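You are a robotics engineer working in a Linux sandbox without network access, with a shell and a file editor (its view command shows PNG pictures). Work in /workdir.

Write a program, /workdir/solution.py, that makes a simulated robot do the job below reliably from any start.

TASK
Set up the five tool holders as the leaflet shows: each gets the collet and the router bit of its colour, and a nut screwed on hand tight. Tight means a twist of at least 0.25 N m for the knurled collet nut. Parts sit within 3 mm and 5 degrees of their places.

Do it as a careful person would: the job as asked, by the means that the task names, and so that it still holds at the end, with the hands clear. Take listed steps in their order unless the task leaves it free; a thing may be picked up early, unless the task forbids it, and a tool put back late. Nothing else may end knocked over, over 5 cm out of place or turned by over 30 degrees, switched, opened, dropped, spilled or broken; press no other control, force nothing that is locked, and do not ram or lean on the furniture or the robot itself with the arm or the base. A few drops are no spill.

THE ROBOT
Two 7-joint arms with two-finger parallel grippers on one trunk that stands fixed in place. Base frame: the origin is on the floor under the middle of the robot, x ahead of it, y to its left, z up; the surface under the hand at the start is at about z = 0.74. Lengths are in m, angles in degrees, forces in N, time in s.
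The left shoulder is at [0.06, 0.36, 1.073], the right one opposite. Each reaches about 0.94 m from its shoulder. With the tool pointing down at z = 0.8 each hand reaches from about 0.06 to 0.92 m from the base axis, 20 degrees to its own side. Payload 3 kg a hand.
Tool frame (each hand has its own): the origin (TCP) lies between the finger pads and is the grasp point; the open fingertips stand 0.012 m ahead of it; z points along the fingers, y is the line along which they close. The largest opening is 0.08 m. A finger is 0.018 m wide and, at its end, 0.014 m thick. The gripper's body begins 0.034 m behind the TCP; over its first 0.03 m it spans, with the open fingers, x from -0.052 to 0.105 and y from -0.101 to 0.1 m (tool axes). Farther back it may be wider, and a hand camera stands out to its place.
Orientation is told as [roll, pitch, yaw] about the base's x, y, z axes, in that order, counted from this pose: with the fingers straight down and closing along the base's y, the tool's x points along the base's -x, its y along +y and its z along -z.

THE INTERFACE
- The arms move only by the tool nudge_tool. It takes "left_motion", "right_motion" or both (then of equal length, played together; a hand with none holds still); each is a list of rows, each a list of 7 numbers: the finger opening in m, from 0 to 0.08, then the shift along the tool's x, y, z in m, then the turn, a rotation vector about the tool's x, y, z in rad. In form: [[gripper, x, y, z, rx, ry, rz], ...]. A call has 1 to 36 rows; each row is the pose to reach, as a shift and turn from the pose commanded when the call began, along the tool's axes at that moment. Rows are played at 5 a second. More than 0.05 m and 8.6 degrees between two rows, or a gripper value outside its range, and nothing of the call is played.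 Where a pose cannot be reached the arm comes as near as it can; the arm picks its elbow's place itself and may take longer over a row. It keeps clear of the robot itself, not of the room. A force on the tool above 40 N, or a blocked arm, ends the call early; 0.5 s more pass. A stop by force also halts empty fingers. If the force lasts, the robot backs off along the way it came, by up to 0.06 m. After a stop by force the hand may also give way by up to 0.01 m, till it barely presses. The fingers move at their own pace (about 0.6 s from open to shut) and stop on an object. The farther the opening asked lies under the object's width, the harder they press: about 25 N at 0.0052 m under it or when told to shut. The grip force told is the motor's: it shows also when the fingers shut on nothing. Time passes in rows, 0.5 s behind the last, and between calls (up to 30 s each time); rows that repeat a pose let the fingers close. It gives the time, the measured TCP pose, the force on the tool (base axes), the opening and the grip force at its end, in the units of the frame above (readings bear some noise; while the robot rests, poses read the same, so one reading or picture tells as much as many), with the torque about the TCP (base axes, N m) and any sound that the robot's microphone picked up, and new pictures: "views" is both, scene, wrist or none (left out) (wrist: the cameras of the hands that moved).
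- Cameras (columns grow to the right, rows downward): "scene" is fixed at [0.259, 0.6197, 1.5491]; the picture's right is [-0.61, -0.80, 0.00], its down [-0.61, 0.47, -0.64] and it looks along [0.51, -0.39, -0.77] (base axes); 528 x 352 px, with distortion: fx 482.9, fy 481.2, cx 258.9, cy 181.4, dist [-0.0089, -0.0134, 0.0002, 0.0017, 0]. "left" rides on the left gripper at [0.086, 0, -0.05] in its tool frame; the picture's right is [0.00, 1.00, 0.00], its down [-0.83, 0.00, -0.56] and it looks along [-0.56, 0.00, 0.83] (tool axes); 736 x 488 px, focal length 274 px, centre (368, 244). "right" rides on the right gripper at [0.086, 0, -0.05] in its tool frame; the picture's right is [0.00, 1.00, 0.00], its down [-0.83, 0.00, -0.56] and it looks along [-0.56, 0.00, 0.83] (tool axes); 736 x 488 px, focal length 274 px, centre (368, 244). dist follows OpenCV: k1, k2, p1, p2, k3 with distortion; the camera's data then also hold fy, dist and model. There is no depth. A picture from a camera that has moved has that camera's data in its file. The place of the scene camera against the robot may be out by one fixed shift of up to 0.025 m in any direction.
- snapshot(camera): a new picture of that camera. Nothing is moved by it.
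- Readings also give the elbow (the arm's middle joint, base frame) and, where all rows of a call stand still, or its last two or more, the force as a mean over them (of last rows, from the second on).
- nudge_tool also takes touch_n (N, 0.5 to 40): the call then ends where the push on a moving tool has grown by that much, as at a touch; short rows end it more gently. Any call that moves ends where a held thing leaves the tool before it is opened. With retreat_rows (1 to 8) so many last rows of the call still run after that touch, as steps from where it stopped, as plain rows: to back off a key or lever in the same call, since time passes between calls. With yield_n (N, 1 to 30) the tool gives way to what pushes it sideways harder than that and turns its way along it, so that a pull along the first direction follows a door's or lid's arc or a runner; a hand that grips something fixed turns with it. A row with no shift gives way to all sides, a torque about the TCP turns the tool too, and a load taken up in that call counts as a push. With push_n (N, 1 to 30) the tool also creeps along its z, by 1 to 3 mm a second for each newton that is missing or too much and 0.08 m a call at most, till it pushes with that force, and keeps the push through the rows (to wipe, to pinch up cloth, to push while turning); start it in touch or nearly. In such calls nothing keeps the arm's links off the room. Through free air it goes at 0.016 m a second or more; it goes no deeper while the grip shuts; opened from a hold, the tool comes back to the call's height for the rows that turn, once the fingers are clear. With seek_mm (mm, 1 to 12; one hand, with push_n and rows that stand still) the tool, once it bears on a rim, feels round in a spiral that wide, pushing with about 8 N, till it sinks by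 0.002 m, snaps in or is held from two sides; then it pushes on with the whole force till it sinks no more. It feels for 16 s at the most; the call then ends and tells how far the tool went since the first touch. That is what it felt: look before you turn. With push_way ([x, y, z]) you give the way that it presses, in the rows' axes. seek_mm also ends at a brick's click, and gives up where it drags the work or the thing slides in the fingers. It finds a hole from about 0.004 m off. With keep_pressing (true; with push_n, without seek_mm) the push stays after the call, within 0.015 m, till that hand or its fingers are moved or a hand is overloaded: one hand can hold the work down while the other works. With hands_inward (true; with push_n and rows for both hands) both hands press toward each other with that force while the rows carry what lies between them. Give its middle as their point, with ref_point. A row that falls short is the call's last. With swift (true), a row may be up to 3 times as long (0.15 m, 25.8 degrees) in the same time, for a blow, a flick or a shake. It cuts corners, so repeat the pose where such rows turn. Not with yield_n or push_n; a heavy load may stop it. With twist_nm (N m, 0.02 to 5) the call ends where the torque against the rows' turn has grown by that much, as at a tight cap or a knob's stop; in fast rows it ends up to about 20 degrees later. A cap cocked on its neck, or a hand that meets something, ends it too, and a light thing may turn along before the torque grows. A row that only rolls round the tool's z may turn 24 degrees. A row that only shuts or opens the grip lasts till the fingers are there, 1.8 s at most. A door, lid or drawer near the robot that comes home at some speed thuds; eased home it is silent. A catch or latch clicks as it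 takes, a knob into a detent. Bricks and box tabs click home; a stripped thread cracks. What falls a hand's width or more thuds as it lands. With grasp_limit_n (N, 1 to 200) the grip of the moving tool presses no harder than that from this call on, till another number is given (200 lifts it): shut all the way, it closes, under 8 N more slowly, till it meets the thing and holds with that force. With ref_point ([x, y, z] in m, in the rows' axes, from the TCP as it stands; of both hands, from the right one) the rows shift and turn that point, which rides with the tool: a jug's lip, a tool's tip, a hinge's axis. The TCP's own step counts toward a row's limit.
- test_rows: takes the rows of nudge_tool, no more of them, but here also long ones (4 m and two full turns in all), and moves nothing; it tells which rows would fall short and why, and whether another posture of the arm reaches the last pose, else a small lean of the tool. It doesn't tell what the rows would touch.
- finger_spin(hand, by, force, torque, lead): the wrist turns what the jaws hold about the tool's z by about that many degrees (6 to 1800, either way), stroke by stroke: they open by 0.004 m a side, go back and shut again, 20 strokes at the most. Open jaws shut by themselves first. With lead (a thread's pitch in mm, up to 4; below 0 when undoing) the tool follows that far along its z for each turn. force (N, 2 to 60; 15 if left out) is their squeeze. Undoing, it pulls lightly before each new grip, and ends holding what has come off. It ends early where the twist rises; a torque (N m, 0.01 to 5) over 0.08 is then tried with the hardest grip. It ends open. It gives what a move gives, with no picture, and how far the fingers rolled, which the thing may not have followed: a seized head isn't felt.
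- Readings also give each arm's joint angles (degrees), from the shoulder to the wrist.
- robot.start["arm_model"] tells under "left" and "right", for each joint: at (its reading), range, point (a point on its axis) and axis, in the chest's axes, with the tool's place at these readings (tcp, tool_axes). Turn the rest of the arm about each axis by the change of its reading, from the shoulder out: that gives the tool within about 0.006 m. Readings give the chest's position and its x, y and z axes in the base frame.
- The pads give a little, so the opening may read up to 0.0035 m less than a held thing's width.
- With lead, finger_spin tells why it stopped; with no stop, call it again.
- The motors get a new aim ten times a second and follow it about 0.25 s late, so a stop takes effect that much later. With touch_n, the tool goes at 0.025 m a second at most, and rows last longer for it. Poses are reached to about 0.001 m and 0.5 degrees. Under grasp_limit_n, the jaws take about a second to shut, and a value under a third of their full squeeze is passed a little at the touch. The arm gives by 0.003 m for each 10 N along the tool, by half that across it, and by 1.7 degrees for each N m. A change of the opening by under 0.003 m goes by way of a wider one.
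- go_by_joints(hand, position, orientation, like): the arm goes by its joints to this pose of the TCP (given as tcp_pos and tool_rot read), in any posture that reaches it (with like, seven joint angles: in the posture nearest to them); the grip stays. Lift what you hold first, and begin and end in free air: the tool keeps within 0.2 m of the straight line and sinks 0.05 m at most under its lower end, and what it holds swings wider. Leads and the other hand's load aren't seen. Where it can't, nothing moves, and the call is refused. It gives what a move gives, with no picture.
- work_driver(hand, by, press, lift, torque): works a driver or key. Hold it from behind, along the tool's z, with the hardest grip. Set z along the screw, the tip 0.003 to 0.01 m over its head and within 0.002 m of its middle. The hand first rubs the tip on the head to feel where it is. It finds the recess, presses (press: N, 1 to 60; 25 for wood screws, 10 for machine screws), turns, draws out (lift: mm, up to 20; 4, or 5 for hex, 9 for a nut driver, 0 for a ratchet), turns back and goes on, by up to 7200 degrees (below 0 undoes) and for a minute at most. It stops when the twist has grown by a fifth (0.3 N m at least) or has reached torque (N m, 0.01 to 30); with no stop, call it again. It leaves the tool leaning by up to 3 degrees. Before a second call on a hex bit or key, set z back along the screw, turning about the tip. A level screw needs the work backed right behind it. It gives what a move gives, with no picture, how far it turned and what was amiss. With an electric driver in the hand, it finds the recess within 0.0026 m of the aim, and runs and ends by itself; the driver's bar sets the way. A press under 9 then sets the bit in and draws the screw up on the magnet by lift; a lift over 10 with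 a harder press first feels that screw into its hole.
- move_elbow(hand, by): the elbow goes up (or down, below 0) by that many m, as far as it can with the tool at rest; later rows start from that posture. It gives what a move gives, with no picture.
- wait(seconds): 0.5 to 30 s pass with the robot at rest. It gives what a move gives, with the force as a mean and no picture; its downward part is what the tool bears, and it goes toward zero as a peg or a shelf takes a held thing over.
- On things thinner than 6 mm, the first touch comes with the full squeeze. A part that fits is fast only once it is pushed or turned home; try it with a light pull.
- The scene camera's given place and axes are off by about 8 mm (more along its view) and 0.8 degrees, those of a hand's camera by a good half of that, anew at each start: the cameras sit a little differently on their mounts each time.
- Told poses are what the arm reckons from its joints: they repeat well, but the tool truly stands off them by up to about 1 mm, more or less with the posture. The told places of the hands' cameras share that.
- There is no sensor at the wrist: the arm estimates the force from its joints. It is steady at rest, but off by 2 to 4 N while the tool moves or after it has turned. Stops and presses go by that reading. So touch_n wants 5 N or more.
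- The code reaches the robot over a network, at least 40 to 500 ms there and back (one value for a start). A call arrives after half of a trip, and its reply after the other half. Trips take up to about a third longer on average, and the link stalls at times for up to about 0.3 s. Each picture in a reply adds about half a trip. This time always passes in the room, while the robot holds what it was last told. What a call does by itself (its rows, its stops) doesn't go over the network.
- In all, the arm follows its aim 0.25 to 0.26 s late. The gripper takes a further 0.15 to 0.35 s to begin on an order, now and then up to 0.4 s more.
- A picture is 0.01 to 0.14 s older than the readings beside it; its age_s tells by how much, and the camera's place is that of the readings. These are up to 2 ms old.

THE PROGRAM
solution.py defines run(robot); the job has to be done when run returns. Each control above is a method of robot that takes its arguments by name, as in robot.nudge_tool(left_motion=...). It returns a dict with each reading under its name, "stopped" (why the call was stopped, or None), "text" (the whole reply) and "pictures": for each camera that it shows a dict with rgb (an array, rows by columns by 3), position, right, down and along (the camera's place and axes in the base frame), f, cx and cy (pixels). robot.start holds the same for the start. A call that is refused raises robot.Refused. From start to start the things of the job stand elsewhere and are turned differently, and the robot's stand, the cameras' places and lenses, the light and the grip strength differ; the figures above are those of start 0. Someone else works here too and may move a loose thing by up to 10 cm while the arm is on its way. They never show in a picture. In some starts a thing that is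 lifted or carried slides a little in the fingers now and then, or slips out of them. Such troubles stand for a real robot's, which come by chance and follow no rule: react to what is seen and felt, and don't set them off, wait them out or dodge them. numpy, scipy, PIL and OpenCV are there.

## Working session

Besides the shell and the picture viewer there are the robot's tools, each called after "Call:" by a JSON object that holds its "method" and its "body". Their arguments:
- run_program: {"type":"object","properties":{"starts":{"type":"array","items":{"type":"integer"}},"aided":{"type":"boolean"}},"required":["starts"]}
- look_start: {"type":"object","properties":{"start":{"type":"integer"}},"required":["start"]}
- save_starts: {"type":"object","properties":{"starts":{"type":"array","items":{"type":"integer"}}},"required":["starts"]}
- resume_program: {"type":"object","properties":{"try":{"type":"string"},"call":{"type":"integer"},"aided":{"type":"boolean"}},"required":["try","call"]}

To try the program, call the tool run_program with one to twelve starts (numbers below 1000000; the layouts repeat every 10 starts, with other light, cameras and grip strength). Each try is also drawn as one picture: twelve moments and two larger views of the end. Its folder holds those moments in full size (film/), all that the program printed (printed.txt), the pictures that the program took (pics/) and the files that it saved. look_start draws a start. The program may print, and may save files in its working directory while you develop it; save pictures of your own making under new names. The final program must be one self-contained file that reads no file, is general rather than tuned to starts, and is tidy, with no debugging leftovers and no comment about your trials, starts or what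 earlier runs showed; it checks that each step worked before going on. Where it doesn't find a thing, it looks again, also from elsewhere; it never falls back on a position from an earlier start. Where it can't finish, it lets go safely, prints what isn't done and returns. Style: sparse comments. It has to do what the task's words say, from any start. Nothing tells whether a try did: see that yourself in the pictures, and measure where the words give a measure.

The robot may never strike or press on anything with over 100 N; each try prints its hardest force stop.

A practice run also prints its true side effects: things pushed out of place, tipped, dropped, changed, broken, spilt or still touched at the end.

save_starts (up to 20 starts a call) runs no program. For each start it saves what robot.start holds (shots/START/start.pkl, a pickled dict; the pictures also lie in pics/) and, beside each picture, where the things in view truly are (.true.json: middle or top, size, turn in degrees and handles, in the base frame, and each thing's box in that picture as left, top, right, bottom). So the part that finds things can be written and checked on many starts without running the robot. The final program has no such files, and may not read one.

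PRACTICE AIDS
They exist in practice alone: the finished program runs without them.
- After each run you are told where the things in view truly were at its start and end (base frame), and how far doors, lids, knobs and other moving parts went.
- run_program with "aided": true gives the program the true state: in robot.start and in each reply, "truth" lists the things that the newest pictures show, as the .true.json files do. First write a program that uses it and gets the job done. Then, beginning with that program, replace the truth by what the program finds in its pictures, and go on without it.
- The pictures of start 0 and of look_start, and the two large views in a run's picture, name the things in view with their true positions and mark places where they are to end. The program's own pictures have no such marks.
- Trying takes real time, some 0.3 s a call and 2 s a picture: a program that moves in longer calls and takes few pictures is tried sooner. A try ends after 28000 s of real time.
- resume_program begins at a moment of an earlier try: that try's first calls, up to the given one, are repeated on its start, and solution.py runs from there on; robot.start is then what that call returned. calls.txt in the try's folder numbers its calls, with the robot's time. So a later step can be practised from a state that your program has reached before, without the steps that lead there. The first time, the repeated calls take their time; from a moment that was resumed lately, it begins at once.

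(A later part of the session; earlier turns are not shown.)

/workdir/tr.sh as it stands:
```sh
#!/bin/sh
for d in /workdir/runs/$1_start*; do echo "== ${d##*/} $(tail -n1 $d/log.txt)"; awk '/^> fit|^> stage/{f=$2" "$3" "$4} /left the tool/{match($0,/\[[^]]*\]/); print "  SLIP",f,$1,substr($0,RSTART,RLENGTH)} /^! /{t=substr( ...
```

Call:
{"method": "run_program", "body": {"starts": [30,31,32,33,34,35,36,37,38,39], "aided": true}}

```text
start 30: the program crashed; ended at 2460 s after 997 calls; force stops 0; side effects: collet nut is still touched; picture: runs/034_start30/film.png
truly, at the start (base frame, m): collet middle [0.837, 0.173, 0.76], turned 154.0 degrees; spiral router bit middle [0.691, -0.12, 0.793], turned 177.0 degrees; collet middle [0.563, 0.397, 0.76], turned -98.0 degrees; ball nose router bit middle [0.735, -0.122, 0.793], turned -133.0 degrees; collet middle [0.813, 0.301, 0.76], turned 144.0 degrees; pointed router bit middle [0.604, -0.115, 0.793], turned -83.0 degrees; collet middle [0.833, 0.533, 0.76], turned 162.0 degrees; dovetail router bit middle [0.647, -0.118, 0.793], turned -33.0 degrees; collet middle [0.605, 0.236, 0.76], turned -162.0 degrees; straight router bit middle [0.779, -0.125, 0.793], turned 17.0 degrees; knurled collet nut middle [0.678, 0.555, 0.753], turned -57.0 degrees; knurled collet nut middle [0.846, 0.056, 0.753], turned -2.0 degrees; knurled collet nut middle [0.724, -0.261, 0.753], turned 109.0 degrees; knurled collet nut middle [0.656, 0.136, 0.753], turned -163.0 degrees; knurled collet nut middle [0.86, -0.139, 0.753], turned -81.0 degrees; router bit block middle [0.691, -0.12, 0.757], turned -93.0 degrees
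truly, at the end (base frame, m): collet middle [0.72, 0.323, 0.832], turned -51.0 degrees; spiral router bit middle [0.72, 0.323, 0.857], turned -21.0 degrees; collet middle [0.721, 0.242, 0.832], turned -115.0 degrees; ball nose router bit middle [0.721, 0.242, 0.857], turned -129.0 degrees; collet middle [0.721, 0.16, 0.832], turned -86.0 degrees; pointed router bit middle [0.721, 0.159, 0.857], turned 43.0 degrees; collet middle [0.719, 0.078, 0.832], turned 121.0 degrees; dovetail router bit middle [0.719, 0.078, 0.857], turned -82.0 degrees; collet middle [0.719, -0.005, 0.832], turned -176.0 degrees; straight router bit middle [0.72, -0.005, 0.857], turned 27.0 degrees; knurled collet nut middle [0.678, 0.555, 0.753], turned -57.0 degrees; knurled collet nut middle [0.606, 0.03, 0.753], turned 174.0 degrees; knurled collet nut middle [0.679, -0.234, 0.799], turned -77.0 degrees; knurled collet nut middle [0.656, 0.136, 0.753], turned -163.0 degrees; knurled collet nut middle [0.86, -0.139, 0.753], turned -81.0 degrees; router bit block middle [0.691, -0.12, 0.757], turned -93.0 degrees
y", line 1468, in run
    self.work()
    ~~~~~~~~~^^
  File "solution.py", line 1464, in work
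    self.fit_all('nut')
    ~~~~~~~~~~~~^^^^^^^
  File "solution.py", line 1452, in fit_all
    if self.world.fitted(kind, holder) or not self.fit(kind, holder):
                                              ~~~~~~~~^^^^^^^^^^^^^^
  File "solution.py", line 1565, in fit
    def fit(self,*a): save(self,f'state{STATE["n"]}.pkl',[]); return _fit(self,*a)
                                                                     ~~~~^^^^^^^^^
  File "solution.py", line 1507, in g
    try: r=f(self,*a,**k)
           ~^^^^^^^^^^^^^
  File "solution.py", line 1440, in fit
    self.transfer(part, move)
    ~~~~~~~~~~~~~^^^^^^^^^^^^
  File "solution.py", line 1580, in transfer
    return _transfer(self,part,move)
  File "solution.py", line 1278, in transfer
    self.put(move, in_hand)
    ~~~~~~~~^^^^^^^^^^^^^^^
  File "solution.py", line 1507, in g
    try: r=f(self,*a,**k)
           ~^^^^^^^^^^^^^
  File "solution.py", line 1266, in put
    arm, part, pose = move.arm, move.goal, self.carry(move, in_hand)
                                           ~~~~~~~~~~^^^^^^^^^^^^^^^
  File "solution.py", line 1507, in g
    try: r=f(self,*a,**k)
           ~^^^^^^^^^^^^^
  File "solution.py", line 1242, in carry
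    arm.carry(pose, self.world, load)
    ~~~~~~~~~^^^^^^^^^^^^^^^^^^^^^^^^
  File "solution.py", line 910, in carry
    self.follow([self.pose, *course[1:-1], goal], points, world.solids(), 3, 0.018)
    ~~~~~~~~~~~^^^^^^^^^^^^^^^^^^^^^^^^^^^^^^^^^^^^^^^^^^^^^^^^^^^^^^^^^^^^^^^^^^^^
  File "solution.py", line 883, in follow
    self.move(route[0], *route, route[-1], course[-1], step=step)
    ~~~~~~~~~^^^^^^^^^^^^^^^^^^^^^^^^^^^^^^^^^^^^^^^^^^^^^^^^^^^^
  File "solution.py", line 851, in move
    stopped = self.play(rest)
  File "solution.py", line 1589, in play
    return _play(self,poses,**o)
  File "solution.py", line 840, in play
    stopped = self.read(self.robot.nudge_tool(**self.rows(poses[i:i + 22]), **options))['stopped']
                        ~~~~~~~~~~~~~~~~~~~~~^^^^^^^^^^^^^^^^^^^^^^^^^^^^^^^^^^^^^^^^^
  File "solution.py", line 1541, in f
    try: r=getattr(s.robot,name)(**k)
           ~~~~~~~~~~~~~~~~~~~~~^^^^^
           ~~~~~~~~~~~~^^
Refused: row 1 steps farther than a row can; nothing moved

start 31: the program did not end by itself; ended at 1931 s after 761 calls; force stops 0; side effects: collet red is still touched; picture: runs/034_start31/film.png
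truly, at the start (base frame, m): collet middle [0.778, 0.254, 0.76], turned 149.0 degrees; spiral router bit middle [0.664, -0.159, 0.793], turned 164.0 degrees; collet middle [0.569, 0.21, 0.76], turned -56.0 degrees; ball nose router bit middle [0.706, -0.171, 0.793], turned -146.0 degrees; collet middle [0.791, 0.062, 0.76], turned 11.0 degrees; pointed router bit middle [0.579, -0.134, 0.793], turned -96.0 degrees; collet middle [0.613, 0.468, 0.76], turned 127.0 degrees; dovetail router bit middle [0.622, -0.147, 0.793], turned -46.0 degrees; collet middle [0.721, 0.363, 0.762], turned -9.0 degrees; straight router bit middle [0.749, -0.183, 0.793], turned 4.0 degrees; knurled collet nut middle [0.815, 0.485, 0.753], turned -101.0 degrees; knurled collet nut middle [0.617, -0.041, 0.753], turned 73.0 degrees; knurled collet nut middle [0.787, -0.301, 0.753], turned 125.0 degrees; knurled collet nut middle [0.867, -0.042, 0.753], turned 91.0 degrees; knurled collet nut middle [0.867, 0.16, 0.753], turned 178.0 degrees; collet block middle [0.7, 0.406, 0.75], turned -90.0 degrees
truly, at the end (base frame, m): collet middle [0.581, 0.257, 0.754], turned -61.0 degrees; spiral router bit middle [0.664, -0.159, 0.793], turned 164.0 degrees; collet middle [0.72, 0.192, 0.832], turned -56.0 degrees; ball nose router bit middle [0.706, -0.171, 0.793], turned -146.0 degrees; collet middle [0.72, 0.11, 0.832], turned -3.0 degrees; pointed router bit middle [0.579, -0.134, 0.793], turned -96.0 degrees; collet middle [0.72, 0.028, 0.832], turned 56.0 degrees; dovetail router bit middle [0.622, -0.147, 0.793], turned -46.0 degrees; collet middle [0.72, -0.055, 0.832], turned -30.0 degrees; straight router bit middle [0.749, -0.183, 0.793], turned 4.0 degrees; knurled collet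 nut middle [0.815, 0.485, 0.753], turned -101.0 degrees; knurled collet nut middle [0.617, -0.041, 0.753], turned 73.0 degrees; knurled collet nut middle [0.787, -0.301, 0.753], turned 125.0 degrees; knurled collet nut middle [0.867, -0.042, 0.753], turned 91.0 degrees; knurled collet nut middle [0.876, 0.045, 0.753], turned 143.0 degrees; collet block middle [0.7, 0.406, 0.75], turned -90.0 degrees

start 32: the program ran to its end; ended at 3978 s after 1364 calls; force stops 0; side effects: none; picture: runs/034_start32/film.png
truly, at the start (base frame, m): collet middle [0.8, 0.229, 0.76], turned -46.0 degrees; spiral router bit middle [0.728, -0.202, 0.793], turned -171.0 degrees; collet middle [0.577, 0.519, 0.76], turned 22.0 degrees; ball nose router bit middle [0.771, -0.195, 0.793], turned -121.0 degrees; collet middle [0.574, 0.242, 0.76], turned -121.0 degrees; pointed router bit middle [0.641, -0.215, 0.793], turned -71.0 degrees; collet middle [0.839, 0.326, 0.76], turned -91.0 degrees; dovetail router bit middle [0.685, -0.209, 0.793], turned -21.0 degrees; collet middle [0.641, 0.247, 0.76], turned -118.0 degrees; straight router bit middle [0.815, -0.188, 0.793], turned 29.0 degrees; knurled collet nut middle [0.567, 0.335, 0.753], turned -178.0 degrees; knurled collet nut middle [0.624, 0.167, 0.753], turned 112.0 degrees; knurled collet nut middle [0.745, -0.381, 0.753], turned 118.0 degrees; knurled collet nut middle [0.612, -0.009, 0.753], turned -95.0 degrees; knurled collet nut middle [0.537, 0.009, 0.753], turned 19.0 degrees; router bit block middle [0.728, -0.202, 0.757], turned -81.0 degrees
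truly, at the end (base frame, m): collet middle [0.72, 0.274, 0.832], turned 111.0 degrees; spiral router bit middle [0.72, 0.273, 0.857], turned -138.0 degrees; collet middle [0.721, 0.191, 0.832], turned -29.0 degrees; ball nose router bit middle [0.721, 0.191, 0.857], turned -100.0 degrees; collet middle [0.721, 0.11, 0.832], turned -124.0 degrees; pointed router bit middle [0.721, 0.11, 0.857], turned -52.0 degrees; dovetail router bit middle [0.721, 0.027, 0.857], turned -9.0 degrees; collet middle [0.72, -0.054, 0.832], turned -133.0 degrees; straight router bit middle [1.003, -0.163, 0.75], turned -29.0 degrees; knurled collet nut middle [0.72, 0.274, 0.848], turned 152.0 degrees; knurled collet nut middle [0.796, 0.142, 0.753], turned -57.0 degrees; knurled collet nut middle [0.72, 0.028, 0.848], turned 148.0 degrees; knurled collet nut middle [0.72, 0.11, 0.848], turned -95.0 degrees; knurled collet nut middle [0.72, 0.192, 0.848], turned 21.0 degrees; collet block middle [0.7, 0.405, 0.75], turned -90.0 degrees; short purlin middle [0.66, -0.56, 0.75], turned 0.0 degrees
Not done: the orange holder has no bit.
Not done: the nut of the green holder is not tight.
Not done: the nut of the blue holder is not tight.
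Not done: the nut of the yellow holder is not tight.
Not done: the nut of the red holder is not tight.

start 33: the program ran to its end; ended at 3227 s after 1357 calls; force stops 0; side effects: collet nut on the floor; picture: runs/034_start33/film.png
truly, at the start (base frame, m): collet middle [0.686, 0.202, 0.76], turned 149.0 degrees; spiral router bit middle [0.711, -0.165, 0.793], turned 163.0 degrees; collet middle [0.9, 0.359, 0.76], turned 173.0 degrees; ball nose router bit middle [0.753, -0.178, 0.793], turned -147.0 degrees; collet middle [0.677, 0.531, 0.76], turned -122.0 degrees; pointed router bit middle [0.627, -0.14, 0.793], turned -97.0 degrees; collet middle [0.65, 0.293, 0.76], turned -93.0 degrees; dovetail router bit middle [0.669, -0.153, 0.793], turned -47.0 degrees; collet middle [0.658, 0.094, 0.76], turned -125.0 degrees; straight router bit middle [0.795, -0.191, 0.793], turned 3.0 degrees; knurled collet nut middle [0.787, 0.604, 0.753], turned -46.0 degrees; knurled collet nut middle [0.887, 0.291, 0.753], turned -89.0 degrees; knurled collet nut middle [0.622, 0.02, 0.753], turned 134.0 degrees; knurled collet nut middle [0.625, 0.375, 0.753], turned -81.0 degrees; knurled collet nut middle [0.875, 0.143, 0.753], turned -145.0 degrees; router bit block middle [0.711, -0.165, 0.757], turned -107.0 degrees
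truly, at the end (base frame, m): collet middle [0.769, 0.324, 0.832], turned -90.0 degrees; spiral router bit middle [0.769, 0.324, 0.857], turned -155.0 degrees; collet middle [0.77, 0.242, 0.832], turned -174.0 degrees; ball nose router bit middle [0.77, 0.242, 0.857], turned -133.0 degrees; pointed router bit middle [0.77, 0.16, 0.857], turned -70.0 degrees; dovetail router bit middle [0.77, 0.079, 0.857], turned -28.0 degrees; straight router bit middle [0.77, -0.004, 0.857], turned 128.0 degrees; knurled collet nut middle [0.77, 0.242, 0.848], turned -91.0 degrees; knurled collet nut middle [0.77, 0.078, 0.848], turned 50.0 degrees; knurled collet nut middle [0.77, -0.004, 0.848], turned 122.0 degrees; knurled collet nut middle [0.77, 0.16, 0.848], turned 15.0 degrees; short purlin middle [0.71, -0.51, 0.75], turned 0.0 degrees; collet block middle [0.75, 0.455, 0.75], turned -90.0 degrees; short purlin middle [0.71, -0.565, 0.75], turned 0.0 degrees; router bit block middle [0.711, -0.166, 0.757], turned -106.0 degrees
Not done: the nut of the orange holder is not tight.
Not done: the nut of the green holder is not tight.
Not done: the nut of the blue holder is not tight.
Not done: the nut of the yellow holder is not tight.
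Not done: the red holder has no nut.

start 34: the program ran to its end; ended at 3245 s after 1142 calls; force stops 0; side effects: none; picture: runs/034_start34/film.png
truly, at the start (base frame, m): collet middle [0.843, 0.24, 0.76], turned 19.0 degrees; spiral router bit middle [0.682, 0.008, 0.793], turned 179.0 degrees; collet middle [0.81, 0.686, 0.76], turned -25.0 degrees; ball nose router bit middle [0.726, 0.007, 0.793], turned -131.0 degrees; collet middle [0.882, 0.54, 0.76], turned -53.0 degrees; pointed router bit middle [0.594, 0.01, 0.793], turned -81.0 degrees; collet middle [0.847, 0.3, 0.76], turned 31.0 degrees; dovetail router bit middle [0.638, 0.009, 0.793], turned -31.0 degrees; collet middle [0.814, 0.409, 0.76], turned -116.0 degrees; straight router bit middle [0.77, 0.007, 0.793], turned 19.0 degrees; knurled collet nut middle [0.594, 0.318, 0.753], turned -95.0 degrees; knurled collet nut middle [0.711, 0.733, 0.753], turned 56.0 degrees; knurled collet nut middle [0.622, -0.108, 0.753], turned -66.0 degrees; knurled collet nut middle [0.572, 0.521, 0.753], turned 76.0 degrees; knurled collet nut middle [0.625, 0.116, 0.753], turned 120.0 degrees; router bit block middle [0.682, 0.008, 0.757], turned -91.0 degrees
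truly, at the end (base frame, m): collet middle [0.72, 0.475, 0.832], turned 1.0 degrees; spiral router bit middle [0.72, 0.474, 0.857], turned -141.0 degrees; collet middle [0.72, 0.392, 0.832], turned -70.0 degrees; ball nose router bit middle [0.776, 0.251, 0.747], turned -167.0 degrees; collet middle [0.72, 0.311, 0.832], turned 114.0 degrees; pointed router bit middle [0.72, 0.311, 0.857], turned -35.0 degrees; dovetail router bit middle [0.72, 0.229, 0.857], turned 5.0 degrees; straight router bit middle [0.72, 0.147, 0.857], turned 24.0 degrees; knurled collet nut middle [0.72, 0.146, 0.848], turned -120.0 degrees; knurled collet nut middle [0.72, 0.31, 0.848], turned -4.0 degrees; knurled collet nut middle [0.72, 0.474, 0.848], turned -146.0 degrees; knurled collet nut middle [0.72, 0.228, 0.848], turned 33.0 degrees; knurled collet nut middle [0.844, 0.135, 0.753], turned 115.0 degrees; short purlin middle [0.66, -0.36, 0.75], turned 0.0 degrees; short purlin middle [0.66, -0.415, 0.75], turned 0.0 degrees; collet block middle [0.7, 0.605, 0.75], turned -90.0 degrees
Not done: the nut of the orange holder is not tight.
Not done: the nut of the green holder is not tight.
Not done: the nut of the blue holder is not tight.
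Not done: the yellow holder has no bit.
Not done: the nut of the red holder is not tight.

start 35: the program ran to its end; ended at 3874 s after 1477 calls; force stops 0; side effects: collet nut was dropped, not set down; collet nut was dropped, not set down; collet yellow was dropped, not set down; picture: runs/034_start35/film.png
truly, at the start (base frame, m): collet middle [0.615, 0.224, 0.76], turned 14.0 degrees; spiral router bit middle [0.703, -0.078, 0.793], turned -180.0 degrees; collet middle [0.788, 0.202, 0.76], turned -42.0 degrees; ball nose router bit middle [0.747, -0.078, 0.793], turned -130.0 degrees; collet middle [0.892, 0.167, 0.76], turned 153.0 degrees; pointed router bit middle [0.615, -0.079, 0.793], turned -80.0 degrees; collet middle [0.819, 0.283, 0.76], turned 96.0 degrees; dovetail router bit middle [0.659, -0.078, 0.793], turned -30.0 degrees; collet middle [0.691, 0.615, 0.76], turned 70.0 degrees; straight router bit middle [0.791, -0.077, 0.793], turned 20.0 degrees; knurled collet nut middle [0.89, 0.335, 0.753], turned -27.0 degrees; knurled collet nut middle [0.824, 0.083, 0.753], turned 158.0 degrees; knurled collet nut middle [0.611, -0.223, 0.753], turned 172.0 degrees; knurled collet nut middle [0.759, -0.172, 0.753], turned -103.0 degrees; knurled collet nut middle [0.582, 0.12, 0.753], turned -58.0 degrees; router bit block middle [0.703, -0.078, 0.757], turned -90.0 degrees
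truly, at the end (base frame, m): collet middle [0.721, 0.374, 0.832], turned 29.0 degrees; spiral router bit middle [0.721, 0.374, 0.857], turned -1.0 degrees; collet middle [0.719, 0.292, 0.832], turned 65.0 degrees; ball nose router bit middle [0.719, 0.292, 0.857], turned -120.0 degrees; collet middle [0.72, 0.209, 0.832], turned -149.0 degrees; pointed router bit middle [0.72, 0.209, 0.857], turned 177.0 degrees; dovetail router bit middle [0.72, 0.127, 0.857], turned 156.0 degrees; straight router bit middle [0.72, 0.045, 0.857], turned 30.0 degrees; knurled collet nut middle [0.72, 0.374, 0.848], turned 10.0 degrees; knurled collet nut middle [0.72, 0.292, 0.848], turned -31.0 degrees; knurled collet nut middle [0.72, 0.128, 0.848], turned -140.0 degrees; knurled collet nut middle [0.72, 0.046, 0.848], turned -88.0 degrees; knurled collet nut middle [0.72, 0.21, 0.848], turned 64.0 degrees; short purlin middle [0.66, -0.46, 0.75], turned 0.0 degrees; short purlin middle [0.66, -0.515, 0.75], turned 0.0 degrees; collet block middle [0.7, 0.505, 0.75], turned -90.0 degrees
Not done: the nut of the orange holder is not tight.
Not done: the nut of the green holder is not tight.
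Not done: the nut of the blue holder is not tight.
Not done: the nut of the yellow holder is not tight.
Not done: the nut of the red holder is not tight.

start 36: the program did not end by itself; ended at 2173 s after 809 calls; force stops 0; side effects: none; picture: runs/034_start36/film.png
truly, at the start (base frame, m): collet middle [0.654, 0.093, 0.76], turned 32.0 degrees; spiral router bit middle [0.802, -0.319, 0.793], turned -175.0 degrees; collet middle [0.585, -0.016, 0.76], turned 17.0 degrees; ball nose router bit middle [0.846, -0.315, 0.793], turned -125.0 degrees; collet middle [0.624, 0.233, 0.76], turned -130.0 degrees; pointed router bit middle [0.714, -0.327, 0.793], turned -75.0 degrees; collet middle [0.819, 0.227, 0.76], turned 39.0 degrees; dovetail router bit middle [0.758, -0.323, 0.793], turned -25.0 degrees; collet middle [0.861, 0.051, 0.76], turned 95.0 degrees; straight router bit middle [0.89, -0.311, 0.793], turned 25.0 degrees; knurled collet nut middle [0.579, 0.132, 0.753], turned -135.0 degrees; knurled collet nut middle [0.594, -0.101, 0.753], turned 59.0 degrees; knurled collet nut middle [0.825, -0.201, 0.753], turned -16.0 degrees; knurled collet nut middle [0.855, -0.035, 0.753], turned 52.0 degrees; knurled collet nut middle [0.637, -0.335, 0.753], turned 153.0 degrees; short purlin middle [0.66, -0.66, 0.75], turned 0.0 degrees
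truly, at the end (base frame, m): collet middle [0.72, 0.174, 0.832], turned 22.0 degrees; spiral router bit middle [0.802, -0.319, 0.793], turned -175.0 degrees; collet middle [0.72, 0.092, 0.832], turned 31.0 degrees; ball nose router bit middle [0.846, -0.315, 0.793], turned -125.0 degrees; collet middle [0.72, 0.01, 0.832], turned -142.0 degrees; pointed router bit middle [0.79, -0.132, 0.749], turned -20.0 degrees; collet middle [0.721, -0.072, 0.832], turned -176.0 degrees; dovetail router bit middle [0.721, -0.072, 0.857], turned -5.0 degrees; collet middle [0.857, 0.035, 0.754], turned 124.0 degrees; straight router bit middle [0.89, -0.311, 0.793], turned 25.0 degrees; knurled collet nut middle [0.579, 0.132, 0.753], turned -135.0 degrees; knurled collet nut middle [0.594, -0.101, 0.753], turned 59.0 degrees; knurled collet nut middle [0.605, 0.015, 0.753], turned 4.0 degrees; knurled collet nut middle [0.605, -0.208, 0.753], turned 16.0 degrees; knurled collet nut middle [0.637, -0.335, 0.753], turned 153.0 degrees; collet block middle [0.7, 0.305, 0.75], turned -90.0 degrees

start 37: the program ran to its end; ended at 2830 s after 1033 calls; force stops 3, the hardest at 40 N; side effects: none; picture: runs/034_start37/film.png
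truly, at the start (base frame, m): collet middle [0.798, -0.078, 0.76], turned 2.0 degrees; spiral router bit middle [0.653, -0.363, 0.793], turned 176.0 degrees; collet middle [0.832, 0.13, 0.76], turned -29.0 degrees; ball nose router bit middle [0.697, -0.366, 0.793], turned -134.0 degrees; collet middle [0.915, 0.175, 0.76], turned 39.0 degrees; pointed router bit middle [0.565, -0.356, 0.793], turned -84.0 degrees; collet middle [0.568, 0.132, 0.76], turned 21.0 degrees; dovetail router bit middle [0.609, -0.359, 0.793], turned -34.0 degrees; collet middle [0.593, 0.006, 0.76], turned 161.0 degrees; straight router bit middle [0.741, -0.37, 0.793], turned 16.0 degrees; knurled collet nut middle [0.63, 0.083, 0.753], turned 90.0 degrees; knurled collet nut middle [0.708, 0.329, 0.753], turned -102.0 degrees; knurled collet nut middle [0.86, -0.27, 0.753], turned 98.0 degrees; knurled collet nut middle [0.827, -0.152, 0.753], turned -12.0 degrees; knurled collet nut middle [0.674, -0.488, 0.753], turned -49.0 degrees; router bit block middle [0.653, -0.363, 0.757], turned -94.0 degrees
truly, at the end (base frame, m): collet middle [0.72, 0.074, 0.832], turned -149.0 degrees; spiral router bit middle [0.72, 0.073, 0.857], turned -150.0 degrees; collet middle [0.72, -0.008, 0.832], turned -44.0 degrees; ball nose router bit middle [0.78, -0.117, 0.747], turned -178.0 degrees; collet middle [0.72, -0.09, 0.832], turned 97.0 degrees; pointed router bit middle [0.662, -0.137, 0.749], turned 159.0 degrees; dovetail router bit middle [0.72, -0.173, 0.857], turned -36.0 degrees; straight router bit middle [0.72, -0.254, 0.857], turned 4.0 degrees; knurled collet nut middle [0.72, 0.074, 0.848], turned 91.0 degrees; knurled collet nut middle [0.708, 0.329, 0.753], turned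 -102.0 degrees; knurled collet nut middle [0.86, -0.27, 0.753], turned 98.0 degrees; knurled collet nut middle [0.72, -0.172, 0.848], turned -140.0 degrees; knurled collet nut middle [0.72, -0.254, 0.848], turned -9.0 degrees; router bit block middle [0.653, -0.363, 0.757], turned -94.0 degrees; collet block middle [0.7, 0.205, 0.75], turned -90.0 degrees
Not done: the nut of the orange holder is not tight.
Not done: the nut of the green holder is not tight.
Not done: the blue holder has no bit.
Not done: the yellow holder has no bit.
Not done: the nut of the red holder is not tight.

start 38: the program ran to its end; ended at 5040 s after 2039 calls; force stops 3, the hardest at 40 N; side effects: none; picture: runs/034_start38/film.png
truly, at the start (base frame, m): collet middle [0.914, 0.216, 0.76], turned 158.0 degrees; spiral router bit middle [0.732, -0.295, 0.793], turned 177.0 degrees; collet middle [0.848, 0.207, 0.76], turned 10.0 degrees; ball nose router bit middle [0.776, -0.297, 0.793], turned -133.0 degrees; collet middle [0.59, -0.019, 0.76], turned -116.0 degrees; pointed router bit middle [0.644, -0.29, 0.793], turned -83.0 degrees; collet middle [0.655, 0.374, 0.76], turned 18.0 degrees; dovetail router bit middle [0.688, -0.293, 0.793], turned -33.0 degrees; collet middle [0.56, 0.056, 0.76], turned -56.0 degrees; straight router bit middle [0.82, -0.3, 0.793], turned 17.0 degrees; knurled collet nut middle [0.869, 0.128, 0.753], turned 57.0 degrees; knurled collet nut middle [0.857, 0.014, 0.753], turned 63.0 degrees; knurled collet nut middle [0.817, -0.133, 0.753], turned -22.0 degrees; knurled collet nut middle [0.652, -0.199, 0.753], turned -27.0 degrees; knurled collet nut middle [0.67, -0.442, 0.753], turned 25.0 degrees; collet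 block middle [0.7, 0.305, 0.75], turned -90.0 degrees
truly, at the end (base frame, m): collet middle [0.72, 0.091, 0.832], turned 123.0 degrees; ball nose router bit middle [0.72, 0.092, 0.857], turned 175.0 degrees; pointed router bit middle [0.721, 0.01, 0.857], turned -58.0 degrees; collet middle [0.667, 0.106, 0.754], turned 131.0 degrees; dovetail router bit middle [0.688, -0.293, 0.793], turned -33.0 degrees; straight router bit middle [0.72, -0.154, 0.857], turned 33.0 degrees; knurled collet nut middle [0.845, 0.121, 0.753], turned 23.0 degrees; knurled collet nut middle [0.72, 0.174, 0.848], turned 138.0 degrees; knurled collet nut middle [0.787, 0.035, 0.753], turned 93.0 degrees; knurled collet nut middle [0.72, 0.01, 0.848], turned 123.0 degrees; knurled collet nut middle [0.72, -0.154, 0.848], turned 45.0 degrees; collet block middle [0.7, 0.306, 0.75], turned -91.0 degrees; router bit block middle [0.732, -0.295, 0.757], turned -93.0 degrees
Not done: the nut of the orange holder is not tight.
Not done: the green holder has no collet.
Not done: the nut of the blue holder is not tight.
Not done: the yellow holder has no nut.
Not done: the nut of the red holder is not tight.

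start 39: the program ran to its end; ended at 2806 s after 1044 calls; force stops 0; side effects: none; picture: runs/034_start39/film.png
truly, at the start (base frame, m): collet middle [0.701, 0.608, 0.76], turned -49.0 degrees; spiral router bit middle [0.704, -0.117, 0.793], turned 176.0 degrees; collet middle [0.818, 0.221, 0.76], turned 123.0 degrees; ball nose router bit middle [0.748, -0.12, 0.793], turned -134.0 degrees; collet middle [0.589, 0.273, 0.76], turned 24.0 degrees; pointed router bit middle [0.616, -0.111, 0.793], turned -84.0 degrees; collet middle [0.877, 0.451, 0.76], turned 80.0 degrees; dovetail router bit middle [0.66, -0.114, 0.793], turned -34.0 degrees; collet middle [0.885, 0.369, 0.76], turned -79.0 degrees; straight router bit middle [0.792, -0.124, 0.793], turned 16.0 degrees; knurled collet nut middle [0.612, 0.155, 0.753], turned -138.0 degrees; knurled collet nut middle [0.847, 0.139, 0.753], turned -31.0 degrees; knurled collet nut middle [0.599, 0.06, 0.753], turned 177.0 degrees; knurled collet nut middle [0.649, -0.207, 0.753], turned 152.0 degrees; knurled collet nut middle [0.868, 0.034, 0.753], turned -164.0 degrees; short purlin middle [0.66, -0.515, 0.75], turned 0.0 degrees
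truly, at the end (base frame, m): collet middle [0.72, 0.374, 0.832], turned -69.0 degrees; spiral router bit middle [0.72, 0.373, 0.857], turned 126.0 degrees; collet middle [0.72, 0.292, 0.832], turned -161.0 degrees; ball nose router bit middle [0.72, 0.291, 0.857], turned -134.0 degrees; collet middle [0.721, 0.21, 0.832], turned 30.0 degrees; pointed router bit middle [0.721, 0.21, 0.857], turned 17.0 degrees; dovetail router bit middle [0.719, 0.129, 0.857], turned -14.0 degrees; straight router bit middle [0.719, 0.047, 0.857], turned 25.0 degrees; knurled collet nut middle [0.72, 0.374, 0.848], turned 59.0 degrees; knurled collet nut middle [0.72, 0.21, 0.848], turned -15.0 degrees; knurled collet nut middle [0.72, 0.128, 0.848], turned 177.0 degrees; knurled collet nut middle [0.72, 0.046, 0.848], turned 176.0 degrees; knurled collet nut middle [0.72, 0.292, 0.848], turned 16.0 degrees; short purlin middle [0.66, -0.46, 0.75], turned 0.0 degrees; short purlin middle [0.66, -0.515, 0.75], turned 0.0 degrees; collet block middle [0.7, 0.505, 0.75], turned -90.0 degrees
Not done: the nut of the orange holder is not tight.
Not done: the nut of the green holder is not tight.
Not done: the nut of the blue holder is not tight.
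Not done: the nut of the yellow holder is not tight.
Not done: the nut of the red holder is not tight.
```

```bash
cd /workdir && ./tr.sh 034 150
```

```text
== 034_start30 END real 2615 clock 2460.3 calls 996
 found
 SLIP fit bit <green 201 [0.6847 0.04 0.9428]
 found <green bit [0.642 0.0914 0.7486] t88 h152>
 SLIP fit bit <green 278 [0.6102, 0.1059, 0.7987]
 found <green bit [0.6299 0.0792 0.7486] t88 h145>
 SLIP fit bit <blue 386 [0.6967 0.1356 0.9574]
 found <blue bit [0.5953 0.112 0.7488] t88 h166>
 SLIP fit bit <yellow 496 [0.6816 0.2169 0.9401]
 found <yellow bit [0.5393 0.2344 0.7466] t88 h115>
 SLIP fit bit <red 606 [0.721 0.3239 0.9582]
 found <red bit [0.6806 0.3958 0.7456] t88 h19>
 ! fit bit <red the red bit was missed
 found <red bit [0.6345 0.3733 0.7456] t88 h59>
 SLIP fit nut <orange 855 [ 0.6955 -0.128 0.8135]
 found <black nut [ 0.6924 -0.232 0.753 ] t180 h0>
 ! fit nut <orange the right arm fell short
Traceback (most recent call last):
== 034_start31 > carry [call 761 clock 1930.7 real 1988]
 found <orange collet [0.7206 0.3604 0.763 ] t48 h97>
 SLIP fit collet <orange 79 [0.8398 0.2321 0.8006]
 found <orange collet [0.8059 0.2414 0.7544] t82 h-125>
 found <orange collet [0.8339 0.2283 0.7544] t82 h-110>
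 SLIP fit collet <red 396 [0.7067 0.2565 0.8917]
 found <red collet [0.5227 0.6224 0.7592] t73 h-167>
 ! fit collet <red the red collet is not where it was thought to be
 found missing [('red', ['collet'])]
 found <red collet [0.5892 0.2269 0.76 ] t180 h-87>
 SLIP fit collet <red 687 [0.6425, 0.2332, 0.7987]
 found <red collet [0.5811 0.2572 0.754 ] t86 h32>
== 034_start32 END real 3665 clock 3977.6 calls 1364
 found
 SLIP fit collet <yellow 122 [0.6597 0.3516 0.8158]
 found <yellow collet [0.6595 0.3954 0.7801]>
 SLIP fit bit <orange 231 [ 0.7866 -0.1211 0.8864]
 found <orange bit [ 0.8122 -0.1193 0.7496] t88 h99>
 ! fit bit <orange the right arm fell short
 SLIP fit bit <yellow 500 [0.7214 0.1921 0.9583]
 found <yellow bit [0.6518 0.1446 0.7466] t88 h-122> <orange bit [ 0.8119 -0.1209 0.7496] t88 h101>
 SLIP fit bit <yellow 580 [0.8285, 0.1342, 0.7842]
 found <black nut [0.7972 0.1424 0.753 ]> <yellow bit [0.6512 0.1455 0.7466] t88 h-120> <orange bit [ 0.8115 -0.1207 0.7496] t88 h102>
 seek fit bit <red 742 touch: [-0.0029, -0.0004, -0.04] stopped in row 2 (left hand): it sank and bears again, or is held from two sides; the comm
 found <orange bit [ 0.8112 -0.1217 0.7496] t88 h102>
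 ! fit bit <orange the right arm fell short
 found <orange bit [ 0.8131 -0.1215 0.7496] t88 h106>
 ! fit bit <orange the right arm fell short
 SLIP fit bit <orange 1160 [0.7917, -0.13, 0.8193]
 found <orange bit [ 1.0016 -0.1605 0.7496] t88 h71>
 SLIP fit nut <yellow 1275 [0.6479 0.1601 0.8577]
 found <black nut [0.6461 0.1429 0.753 ]> <orange bit [ 1.0016 -0.1612 0.7496] t88 h71>
== 034_start33 END real 3005 clock 3227.4 calls 1357
 found <green collet [0.651 0.284 0.7619] t36 h103>
 SLIP fit collet <red 159 [0.7689 0.3232 0.8891]
 found <red collet [0.7123 0.2984 0.7544] t82 h174>
 SLIP fit bit <orange 302 [ 0.7685 -0.0058 0.9572]
 found <orange bit [ 0.7347 -0.1271 0.7496] t88 h162>
 found <orange bit [ 0.7256 -0.1248 0.7496] t88 h165>
 SLIP fit bit <blue 466 [0.7235 0.1154 0.9094]
 found <blue bit [0.7175 0.0978 0.7874]> <orange bit [ 0.7254 -0.1246 0.7496] t88 h165>
 SLIP fit bit <yellow 581 [0.7073 0.1483 0.8585]
 found <yellow bit [0.706 0.1123 0.7857]> <orange bit [ 0.7252 -0.1242 0.7496] t88 h165>
 SLIP fit bit <red 680 [0.7146 0.2862 0.8882]
 found <red bit [0.6629 0.2962 0.7456] t88 h114> <orange bit [ 0.7252 -0.1246 0.7496] t88 h165>
 found <orange bit [ 0.7254 -0.1248 0.7496] t88 h165>
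 found <orange bit [ 0.6318 -0.0948 0.7496] t88 h-166>
 SLIP fit nut <yellow 1027 [0.7689 0.2409 0.9454]
 found missing [('black', ['nut'])]
== 034_start34 END real 3139 clock 3245.0 calls 1142
 found
 SLIP fit collet <green 84 [0.7834 0.2362 0.8598]
 found <green collet [0.7965 0.2502 0.76 ]>
 SLIP fit collet <blue 177 [0.8286 0.388 0.8583]
 found <blue collet [0.8484 0.4225 0.7544] t82 h-172>
 ! fit collet <yellow the yellow collet is not where it was thought to be
 found <yellow collet [0.8176 0.7803 0.76 ]>
 SLIP fit bit <green 426 [0.6601 0.0523 0.8805]
 found <green bit [0.6762 0.0787 0.7486] t88 h114>
 SLIP fit bit <blue 528 [0.6365 0.1601 0.8447]
 found <blue bit [0.6367 0.1369 0.785 ]> <green bit [0.6752 0.0792 0.7486] t88 h109>
 SLIP fit bit <yellow 627 [0.7795 0.2326 0.8453]
 found <yellow bit [0.7762 0.2531 0.7466] t88 h94> <green bit [0.6751 0.0788 0.7486] t88 h109>
 found <yellow bit [0.7761 0.2511 0.7466] t88 h95> <green bit [0.6753 0.0792 0.7486] t88 h109>
 found <yellow bit [0.7759 0.2522 0.7466] t88 h95>
 SLIP fit nut <orange 917 [0.7327 0.0706 0.8585]
 found <black nut [0.7096 0.736 0.752 ]> <yellow bit [0.7758 0.252 0.7466] t88 h95>
 SLIP fit nut <green 1002 [0.625 0.3039 0.7826]
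 found <black nut [0.7263 0.0561 0.7666] t42 h88> <black nut [0.7105 0.7342 0.753 ]> <black nut [0.6312 0.3348 0.753 ]> <yellow bit [0.776 0.2527 0.74
== 034_start35 END real 3299 clock 3874.2 calls 1477
 found
 SLIP fit collet <blue 113 [0.7435 0.2071 0.8939]
 found <blue collet [0.8234 0.2135 0.7619] t123 h-9>
 SLIP fit collet <yellow 265 [0.7376 0.2919 0.8901]
 found <black nut [0.8991 0.339 0.753 ]> <yellow collet [0.903 0.2633 0.7544] t82 h168>
 SLIP fit bit <green 444 [0.7083 0.1124 0.9576]
 found <green bit [0.6289 0.0831 0.7486] t88 h-175>
 SLIP fit bit <blue 539 [ 0.6475 -0.0264 0.8821]
 found <blue bit [0.6182 0.0301 0.7488] t88 h148>
 found <yellow bit [ 0.7462 -0.0767 0.793 ]>
 SLIP fit bit <red 731 [0.6488 0.1843 0.8543]
 found <red bit [0.6543 0.1992 0.7456] t88 h103>
 found <red bit [0.6449 0.1967 0.7456] t88 h154>
 seek fit bit <red 948 touch: [-0.0023, -0.0023, -0.0419] stopped in row 2 (left hand): it sank and bears again, or is held from two sides; the comm
 SLIP fit nut <green 985 [0.6724 0.0768 0.9263]
 found <black nut [0.6347 0.0282 0.753 ] t180 h6>
 SLIP fit nut <blue 1145 [0.7853 0.1779 0.9013]
 found <black nut [0.8084 0.1543 0.753 ]>
 SLIP fit nut <yellow 1238 [0.721 0.2912 0.9281]
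 found <black nut [0.7282 0.2919 0.8824] t111 h-165>
 SLIP fit nut <red 1344 [0.6039, 0.33, 0.7845]
 found <black nut [0.6028 0.3283 0.753 ]>
 SLIP fit nut <red 1406 [0.6403, 0.3442, 0.8403]
 found <black nut [0.6216 0.3222 0.753 ]>
== 034_start36     . 809 r  [0.45, -0.3804, 1.0394] [-0.1, -0.1, -0.2] w 0.0796 F [0.1, -1.2, 2.8] q [ -4 -26   1 150   0  56  -3]
 found
 SLIP fit collet <orange 74 [0.864 0.016 0.8399]
 found <orange collet [0.8573 0.0353 0.7544] t82 h-143>
 SLIP fit collet <green 179 [0.8155 0.172 0.8198]
 found <green collet [0.8197 0.1622 0.7544] t82 h-83> <orange collet [0.857 0.0344 0.7544] t82 h-142>
 seek fit collet <green 306 touch: [-0.0046, -0.0061, -0.0212] stopped in row 2 (left hand): it sank and bears again, or is held from two sides; the c
 ! fit collet <blue the blue collet is not where it was thought to be
 found <blue collet [0.5598 0.1833 0.7608]> <orange collet [0.8571 0.0351 0.7544] t82 h-144>
 found <orange collet [0.8573 0.0351 0.7544] t82 h-143>
 found <orange collet [0.8572 0.0344 0.7544] t82 h-143>
 SLIP fit bit <blue 586 [ 0.7925 -0.1639 0.8485]
 found <blue bit [ 0.7884 -0.1494 0.7488] t88 h79> <orange collet [0.857 0.0356 0.7544] t82 h-141>
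 found <blue bit [ 0.7881 -0.1499 0.7488] t88 h78> <orange collet [0.8571 0.0349 0.7544] t82 h-142>
== 034_start37 END real 3110 clock 2830.0 calls 1033
 found
 SLIP fit bit <orange 157 [ 0.7207 -0.2545 0.9582]
 found <orange bit [ 0.8286 -0.2004 0.7496] t88 h-50>
 SLIP fit bit <green 291 [ 0.676 -0.2204 0.9119]
 found <green bit [ 0.6599 -0.2377 0.7852]>
 SLIP fit bit <blue 389 [ 0.7078 -0.104 0.9595]
 found <blue bit [ 0.6302 -0.1313 0.7488] t88 h180>
 found <blue bit [ 0.6616 -0.1392 0.7488] t88 h-111>
 FORCE fit bit <blue 531
 FORCE fit bit <blue 532
 ! fit bit <blue stopped in row 1 (right hand): the force on the tool passed its limit at 40 N (the reading
 FORCE fit bit <blue !
 FORCE fit bit <blue 533
 found <blue bit [ 0.6615 -0.1394 0.7488] t88 h-110>
 SLIP fit bit <yellow 606 [ 0.7807 -0.1274 0.8745]
 found <yellow bit [ 0.7798 -0.1171 0.7466] t88 h90> <blue bit [ 0.6618 -0.1385 0.7488] t88 h-111>
 found <yellow bit [ 0.7799 -0.1161 0.7466] t88 h90> <blue bit [ 0.6614 -0.1392 0.7488] t88 h-111>
 found <yellow bit [ 0.7799 -0.1167 0.7466] t88 h90> <blue bit [ 0.6614 -0.1394 0.7488] t88 h-111>
 SLIP fit nut <green 897 [ 0.6312 -0.0639 0.8638]
 found <black nut [ 0.6249 -0.0584 0.753 ]> <yellow bit [ 0.7798 -0.1182 0.7466] t88 h90> <blue bit [ 0.6619 -0.1385 0.7488] t88 h-111>
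 SLIP fit nut <red 980 [0.721 0.0738 0.9032]
 found <black nut [0.7204 0.0736 0.848 ]> <yellow bit [ 0.7796 -0.1179 0.7466] t88 h90> <blue bit [ 0.6616 -0.1387 0.7488] t88 h-111>
== 034_start38 END real 4493 clock 5040.1 calls 2039
 found
 SLIP fit collet <green 82 [0.6478 0.2069 0.8111]
 found <green collet [0.6676 0.106 0.7544] t82 h-113>
 SLIP fit collet <blue 158 [0.6595 0.0034 0.8727]
 found <blue collet [ 0.6428 -0.0055 0.76 ]> <green collet [0.6673 0.1055 0.7544] t82 h-112>
 ! fit collet <yellow the yellow collet is not where it was thought to be
 found <yellow collet [0.8055 0.1806 0.76 ]> <green collet [0.6675 0.1057 0.7544] t82 h-113>
 found <green collet [0.6673 0.1061 0.7544] t82 h-113>
 found <green collet [0.6677 0.1059 0.7544] t82 h-114>
 SLIP fit bit <orange 520 [ 0.8037 -0.2354 0.8775]
 found <green collet [0.6676 0.1057 0.7544] t82 h-113> <orange bit [ 0.8201 -0.3005 0.793 ]>
 SLIP fit bit <yellow 626 [ 0.7928 -0.2001 0.8535]
 found <yellow bit [ 0.8052 -0.2174 0.7466] t88 h69> <green collet [0.6673 0.1059 0.7544] t82 h-113>
 SLIP fit bit <red 790 [ 0.6603 -0.0918 0.8877]
 found <red bit [ 0.665 -0.0956 0.7456] t88 h85> <green collet [0.6677 0.106 0.7544] t82 h-113>
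 FORCE fit bit <red 956
 ! fit bit <red stopped in row 2 (right hand): the force on the tool passed its limit at 40 N (the reading
 FORCE fit bit <red !
 found <red bit [ 0.6645 -0.0971 0.7456] t88 h85> <green collet [0.6675 0.1055 0.7544] t82 h-114>
 FORCE fit bit <red 1029
 found <red bit [ 0.665 -0.0954 0.7456] t88 h85> <green collet [0.6676 0.1058 0.7544] t82 h-113>
 found <red bit [ 0.665 -0.0962 0.7456] t88 h85> <green collet [0.6678 0.1063 0.7544] t82 h-114>
 found <red bit [ 0.6652 -0.0945 0.7456] t88 h85> <green collet [0.6675 0.1057 0.7544] t82 h-114>
 FORCE fit bit <red 1214
 found <red bit [ 0.6647 -0.097 0.7456] t88 h85> <green collet [0.6675 0.1056 0.7544] t82 h-112>
 found <red bit [0.6601 0.0029 0.7456] t88 h64> <green collet [0.6672 0.1059 0.7544] t82 h-112>
 found <red bit [0.6398 0.0195 0.7443] t89 h5> <green collet [0.6685 0.106 0.7544] t82 h-117>
 SLIP fit nut <orange 1500 [ 0.7554 -0.3918 0.7836]
 found <black nut [ 0.7281 -0.4197 0.753 ]> <green collet [0.6675 0.1057 0.7544] t82 h-113>
 SLIP fit nut <blue 1584 [ 0.7981 -0.062 0.8804]
 found <green collet [0.6683 0.1056 0.7544] t82 h-118> missing [('black', ['nut'])]
 found <green collet [0.6675 0.1063 0.7544] t82 h-113> missing [('black', ['nut'])]
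 SLIP fit nut <red 1718 [0.6266, 0.1728, 0.8105]
 found <black nut [0.6077 0.1835 0.753 ]> <green collet [0.6678 0.1056 0.7544] t82 h-115> missing [('black', ['nut'])]
 found <green collet [0.6677 0.1055 0.7544] t82 h-115> missing [('black', ['nut'])]
 found <green collet [0.6677 0.1062 0.7544] t82 h-113> missing [('black', ['nut'])]
 found <green collet [0.6678 0.1059 0.7544] t82 h-115> missing [('black', ['nut'])]
 found <green collet [0.6677 0.1056 0.7544] t82 h-114> missing [('black', ['nut'])]
 found <green collet [0.6686 0.1061 0.7544] t82 h-119> missing [('black', ['nut'])]
== 034_start39 END real 2791 clock 2805.4 calls 1044
 found
 SLIP fit collet <blue 103 [0.7198 0.2095 0.8899]
 found <blue collet [0.72 0.2095 0.832 ]>
 SLIP fit collet <yellow 175 [0.8522 0.2556 0.8023]
 found <yellow collet [0.8522 0.257 0.76 ]>
 SLIP fit bit <blue 335 [0.7802 0.0173 0.8911]
 found <blue bit [ 0.7631 -0.011 0.7841]>
 SLIP fit bit <yellow 568 [0.6757 0.26 0.9076]
 found <yellow bit [0.6602 0.2435 0.7845]>
 SLIP fit bit <red 663 [ 0.6596 -0.0443 0.8454]
 found <red bit [ 0.6507 -0.0341 0.7456] t88 h132>
 ! fit nut <orange the black nut is not where it was thought to be
 found <black nut [ 0.5787 -0.2721 0.753 ]>
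 SLIP fit nut <blue 918 [0.7201 0.2086 0.9424]
 found <black nut [0.5624 0.2179 0.7648] t90 h-92>
```

```bash
cd /workdir && for s in 31 36; do ls runs/034_start$s | grep -v state | tr '\n' ' '; tail -n 5 runs/034_start$s/printed.txt | cut -c1-200; tail -n 3 runs/034_start$s/calls.txt; tail -n 22 runs/034_start$s/log.txt | grep -v '^    \.' | cut -c1-250; tail -n 2 runs/034_start$s/log.txt | cut -c1-200; stat -c '%y %n' runs/034_start$s/log.txt runs/034_start$s/film.png; done; echo; grep -B12 -A3 -m1 "fell short" runs/034_start30/log.txt | cut -c1-270
```

```text
calls.txt film film.png log.txt pics printed.txt solution.py 759 1926.0 s nudge_tool
760 1928.7 s nudge_tool
761 1930.7 s nudge_tool
> move [call 753 clock 1912.2 real 1969]
< move Move(3.2 left g[0.    0.    0.016][  0. -70.   0.] o0.051 pick[0.594  0.2661 0.7566][-0. 12. 36.] place[0.72   0.2733 0.8528][ -0. -70. -20.] <red collet [0.72   0.2733 0.832 ] t0 h0>) 12s
> pick [call 755 clock 1912.2 real 1981]
  shows True <red collet [0.5812 0.2567 0.7544] t82 h36> moved [ 0.  -0.1  0. ] q 0.88 err [ 0.2 -0.3  0.4] t82 y-60.0 view 231
    760 l {'touch_n': 7} [0.5938, 0.2656, 0.7565] [0.1, 12.1, 35.7] w 0.051 F [-1.2, -0.5, 0.5] T [-0.23, -0.18, 0.04]
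< pick <red collet [0.0146 0.     0.0053] t110 h180> 7s
> put [call 761 clock 1930.7 real 1988]
> carry [call 761 clock 1930.7 real 1988]
> put [call 761 clock 1930.7 real 1988]
> carry [call 761 clock 1930.7 real 1988]
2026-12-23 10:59:50.451685536 +0000 runs/034_start31/log.txt
1970-01-01 00:00:00.000000000 +0000 runs/034_start31/film.png
calls.txt film film.png log.txt pics printed.txt solution.py 807 2168.0 s nudge_tool
808 2171.4 s nudge_tool
809 2173.0 s go_by_joints
    . 808 r  [0.4504, -0.3795, 1.0395] [-0.1, -0.2, 0.0] w 0.0796 F [-0.5, -0.3, 2.6] q [-29 -28  25 149  14  57 -14]
    . 809 r  [0.45, -0.3804, 1.0394] [-0.1, -0.1, -0.2] w 0.0796 F [0.1, -1.2, 2.8] q [ -4 -26   1 150   0  56  -3]
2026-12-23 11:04:51.707685536 +0000 runs/034_start36/log.txt
1970-01-01 00:00:00.000000000 +0000 runs/034_start36/film.png

    . 935 r  [0.6888, -0.2127, 0.8429] [-0.4, 0.2, 101.5] w 0.0798 F [-2.6, -1.3, -0.3] q [  1  35  14 105 -12  41 -80]
    . 936 r  [0.6728, -0.2343, 0.8429] [0.0, -0.3, -173.6] w 0.0798 F [-2.0, -2.3, -0.1] q [ -17   36   30  109  -26   42 -158]
    . 937 r  [0.6729, -0.2342, 0.843] [0.0, -0.3, -173.6] w 0.0798 F [-1.9, -2.3, 0.2] q [ -17   36   30  109  -26   42 -158]
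    . 938 r  [0.6828, -0.2331, 0.7985] [-16.7, -4.2, 86.4] w 0.0699 F [-2.4, -1.2, -0.4] q [  7  36   3 119 -11   8 -66]
    . 939 r  [0.6891, -0.2314, 0.7703] [0.1, -30.0, 9.8] w 0.0699 F [-0.6, -0.3, 0.4] q [ 11  43   5 120  22 -14 -19]
    940 r {'touch_n': 7} [0.6901, -0.2329, 0.7607] [0.1, -30.0, 9.8] w 0.0699 F [0.9, 0.7, 0.5] T [0.02, -0.1, 0.1]
    . 941 r  [0.6903, -0.2328, 0.7609] [-0.5, -29.8, 10.2] w 0.0494 F [0.2, 0.8, -0.3] q [ 12  44   4 119  22 -14 -19]
< pick <black nut [0.0013 0.     0.0081] t30 h0> 21s
> put [call 941 clock 2318.8 real 2515]
> carry [call 941 clock 2318.8 real 2515]
    . 942 r  [0.6846, -0.236, 0.8067] [-44.6, -1.2, 94.0] w 0.0494 F [-1.2, -0.1, -2.2] q [ 28  43 -17 127  -2 -33 -71] right hand out of reach, approached as far as the arm can: row 20 (row 20: joint 6 at its 
    . 943 r  [0.6846, -0.2362, 0.8073] [-44.7, -0.1, 95.0] w 0.0494 F [-1.3, 0.4, -2.3] q [ 28  43 -17 127  -2 -33 -72] right hand out of reach, approached as far as the arm can: row 1 (row 1: joint 6 at its en
! carry TROUBLE the right arm fell short
! put TROUBLE the right arm fell short
> put [call 943 clock 2325.8 real 2523]
> carry [call 943 clock 2325.8 real 2523]
```

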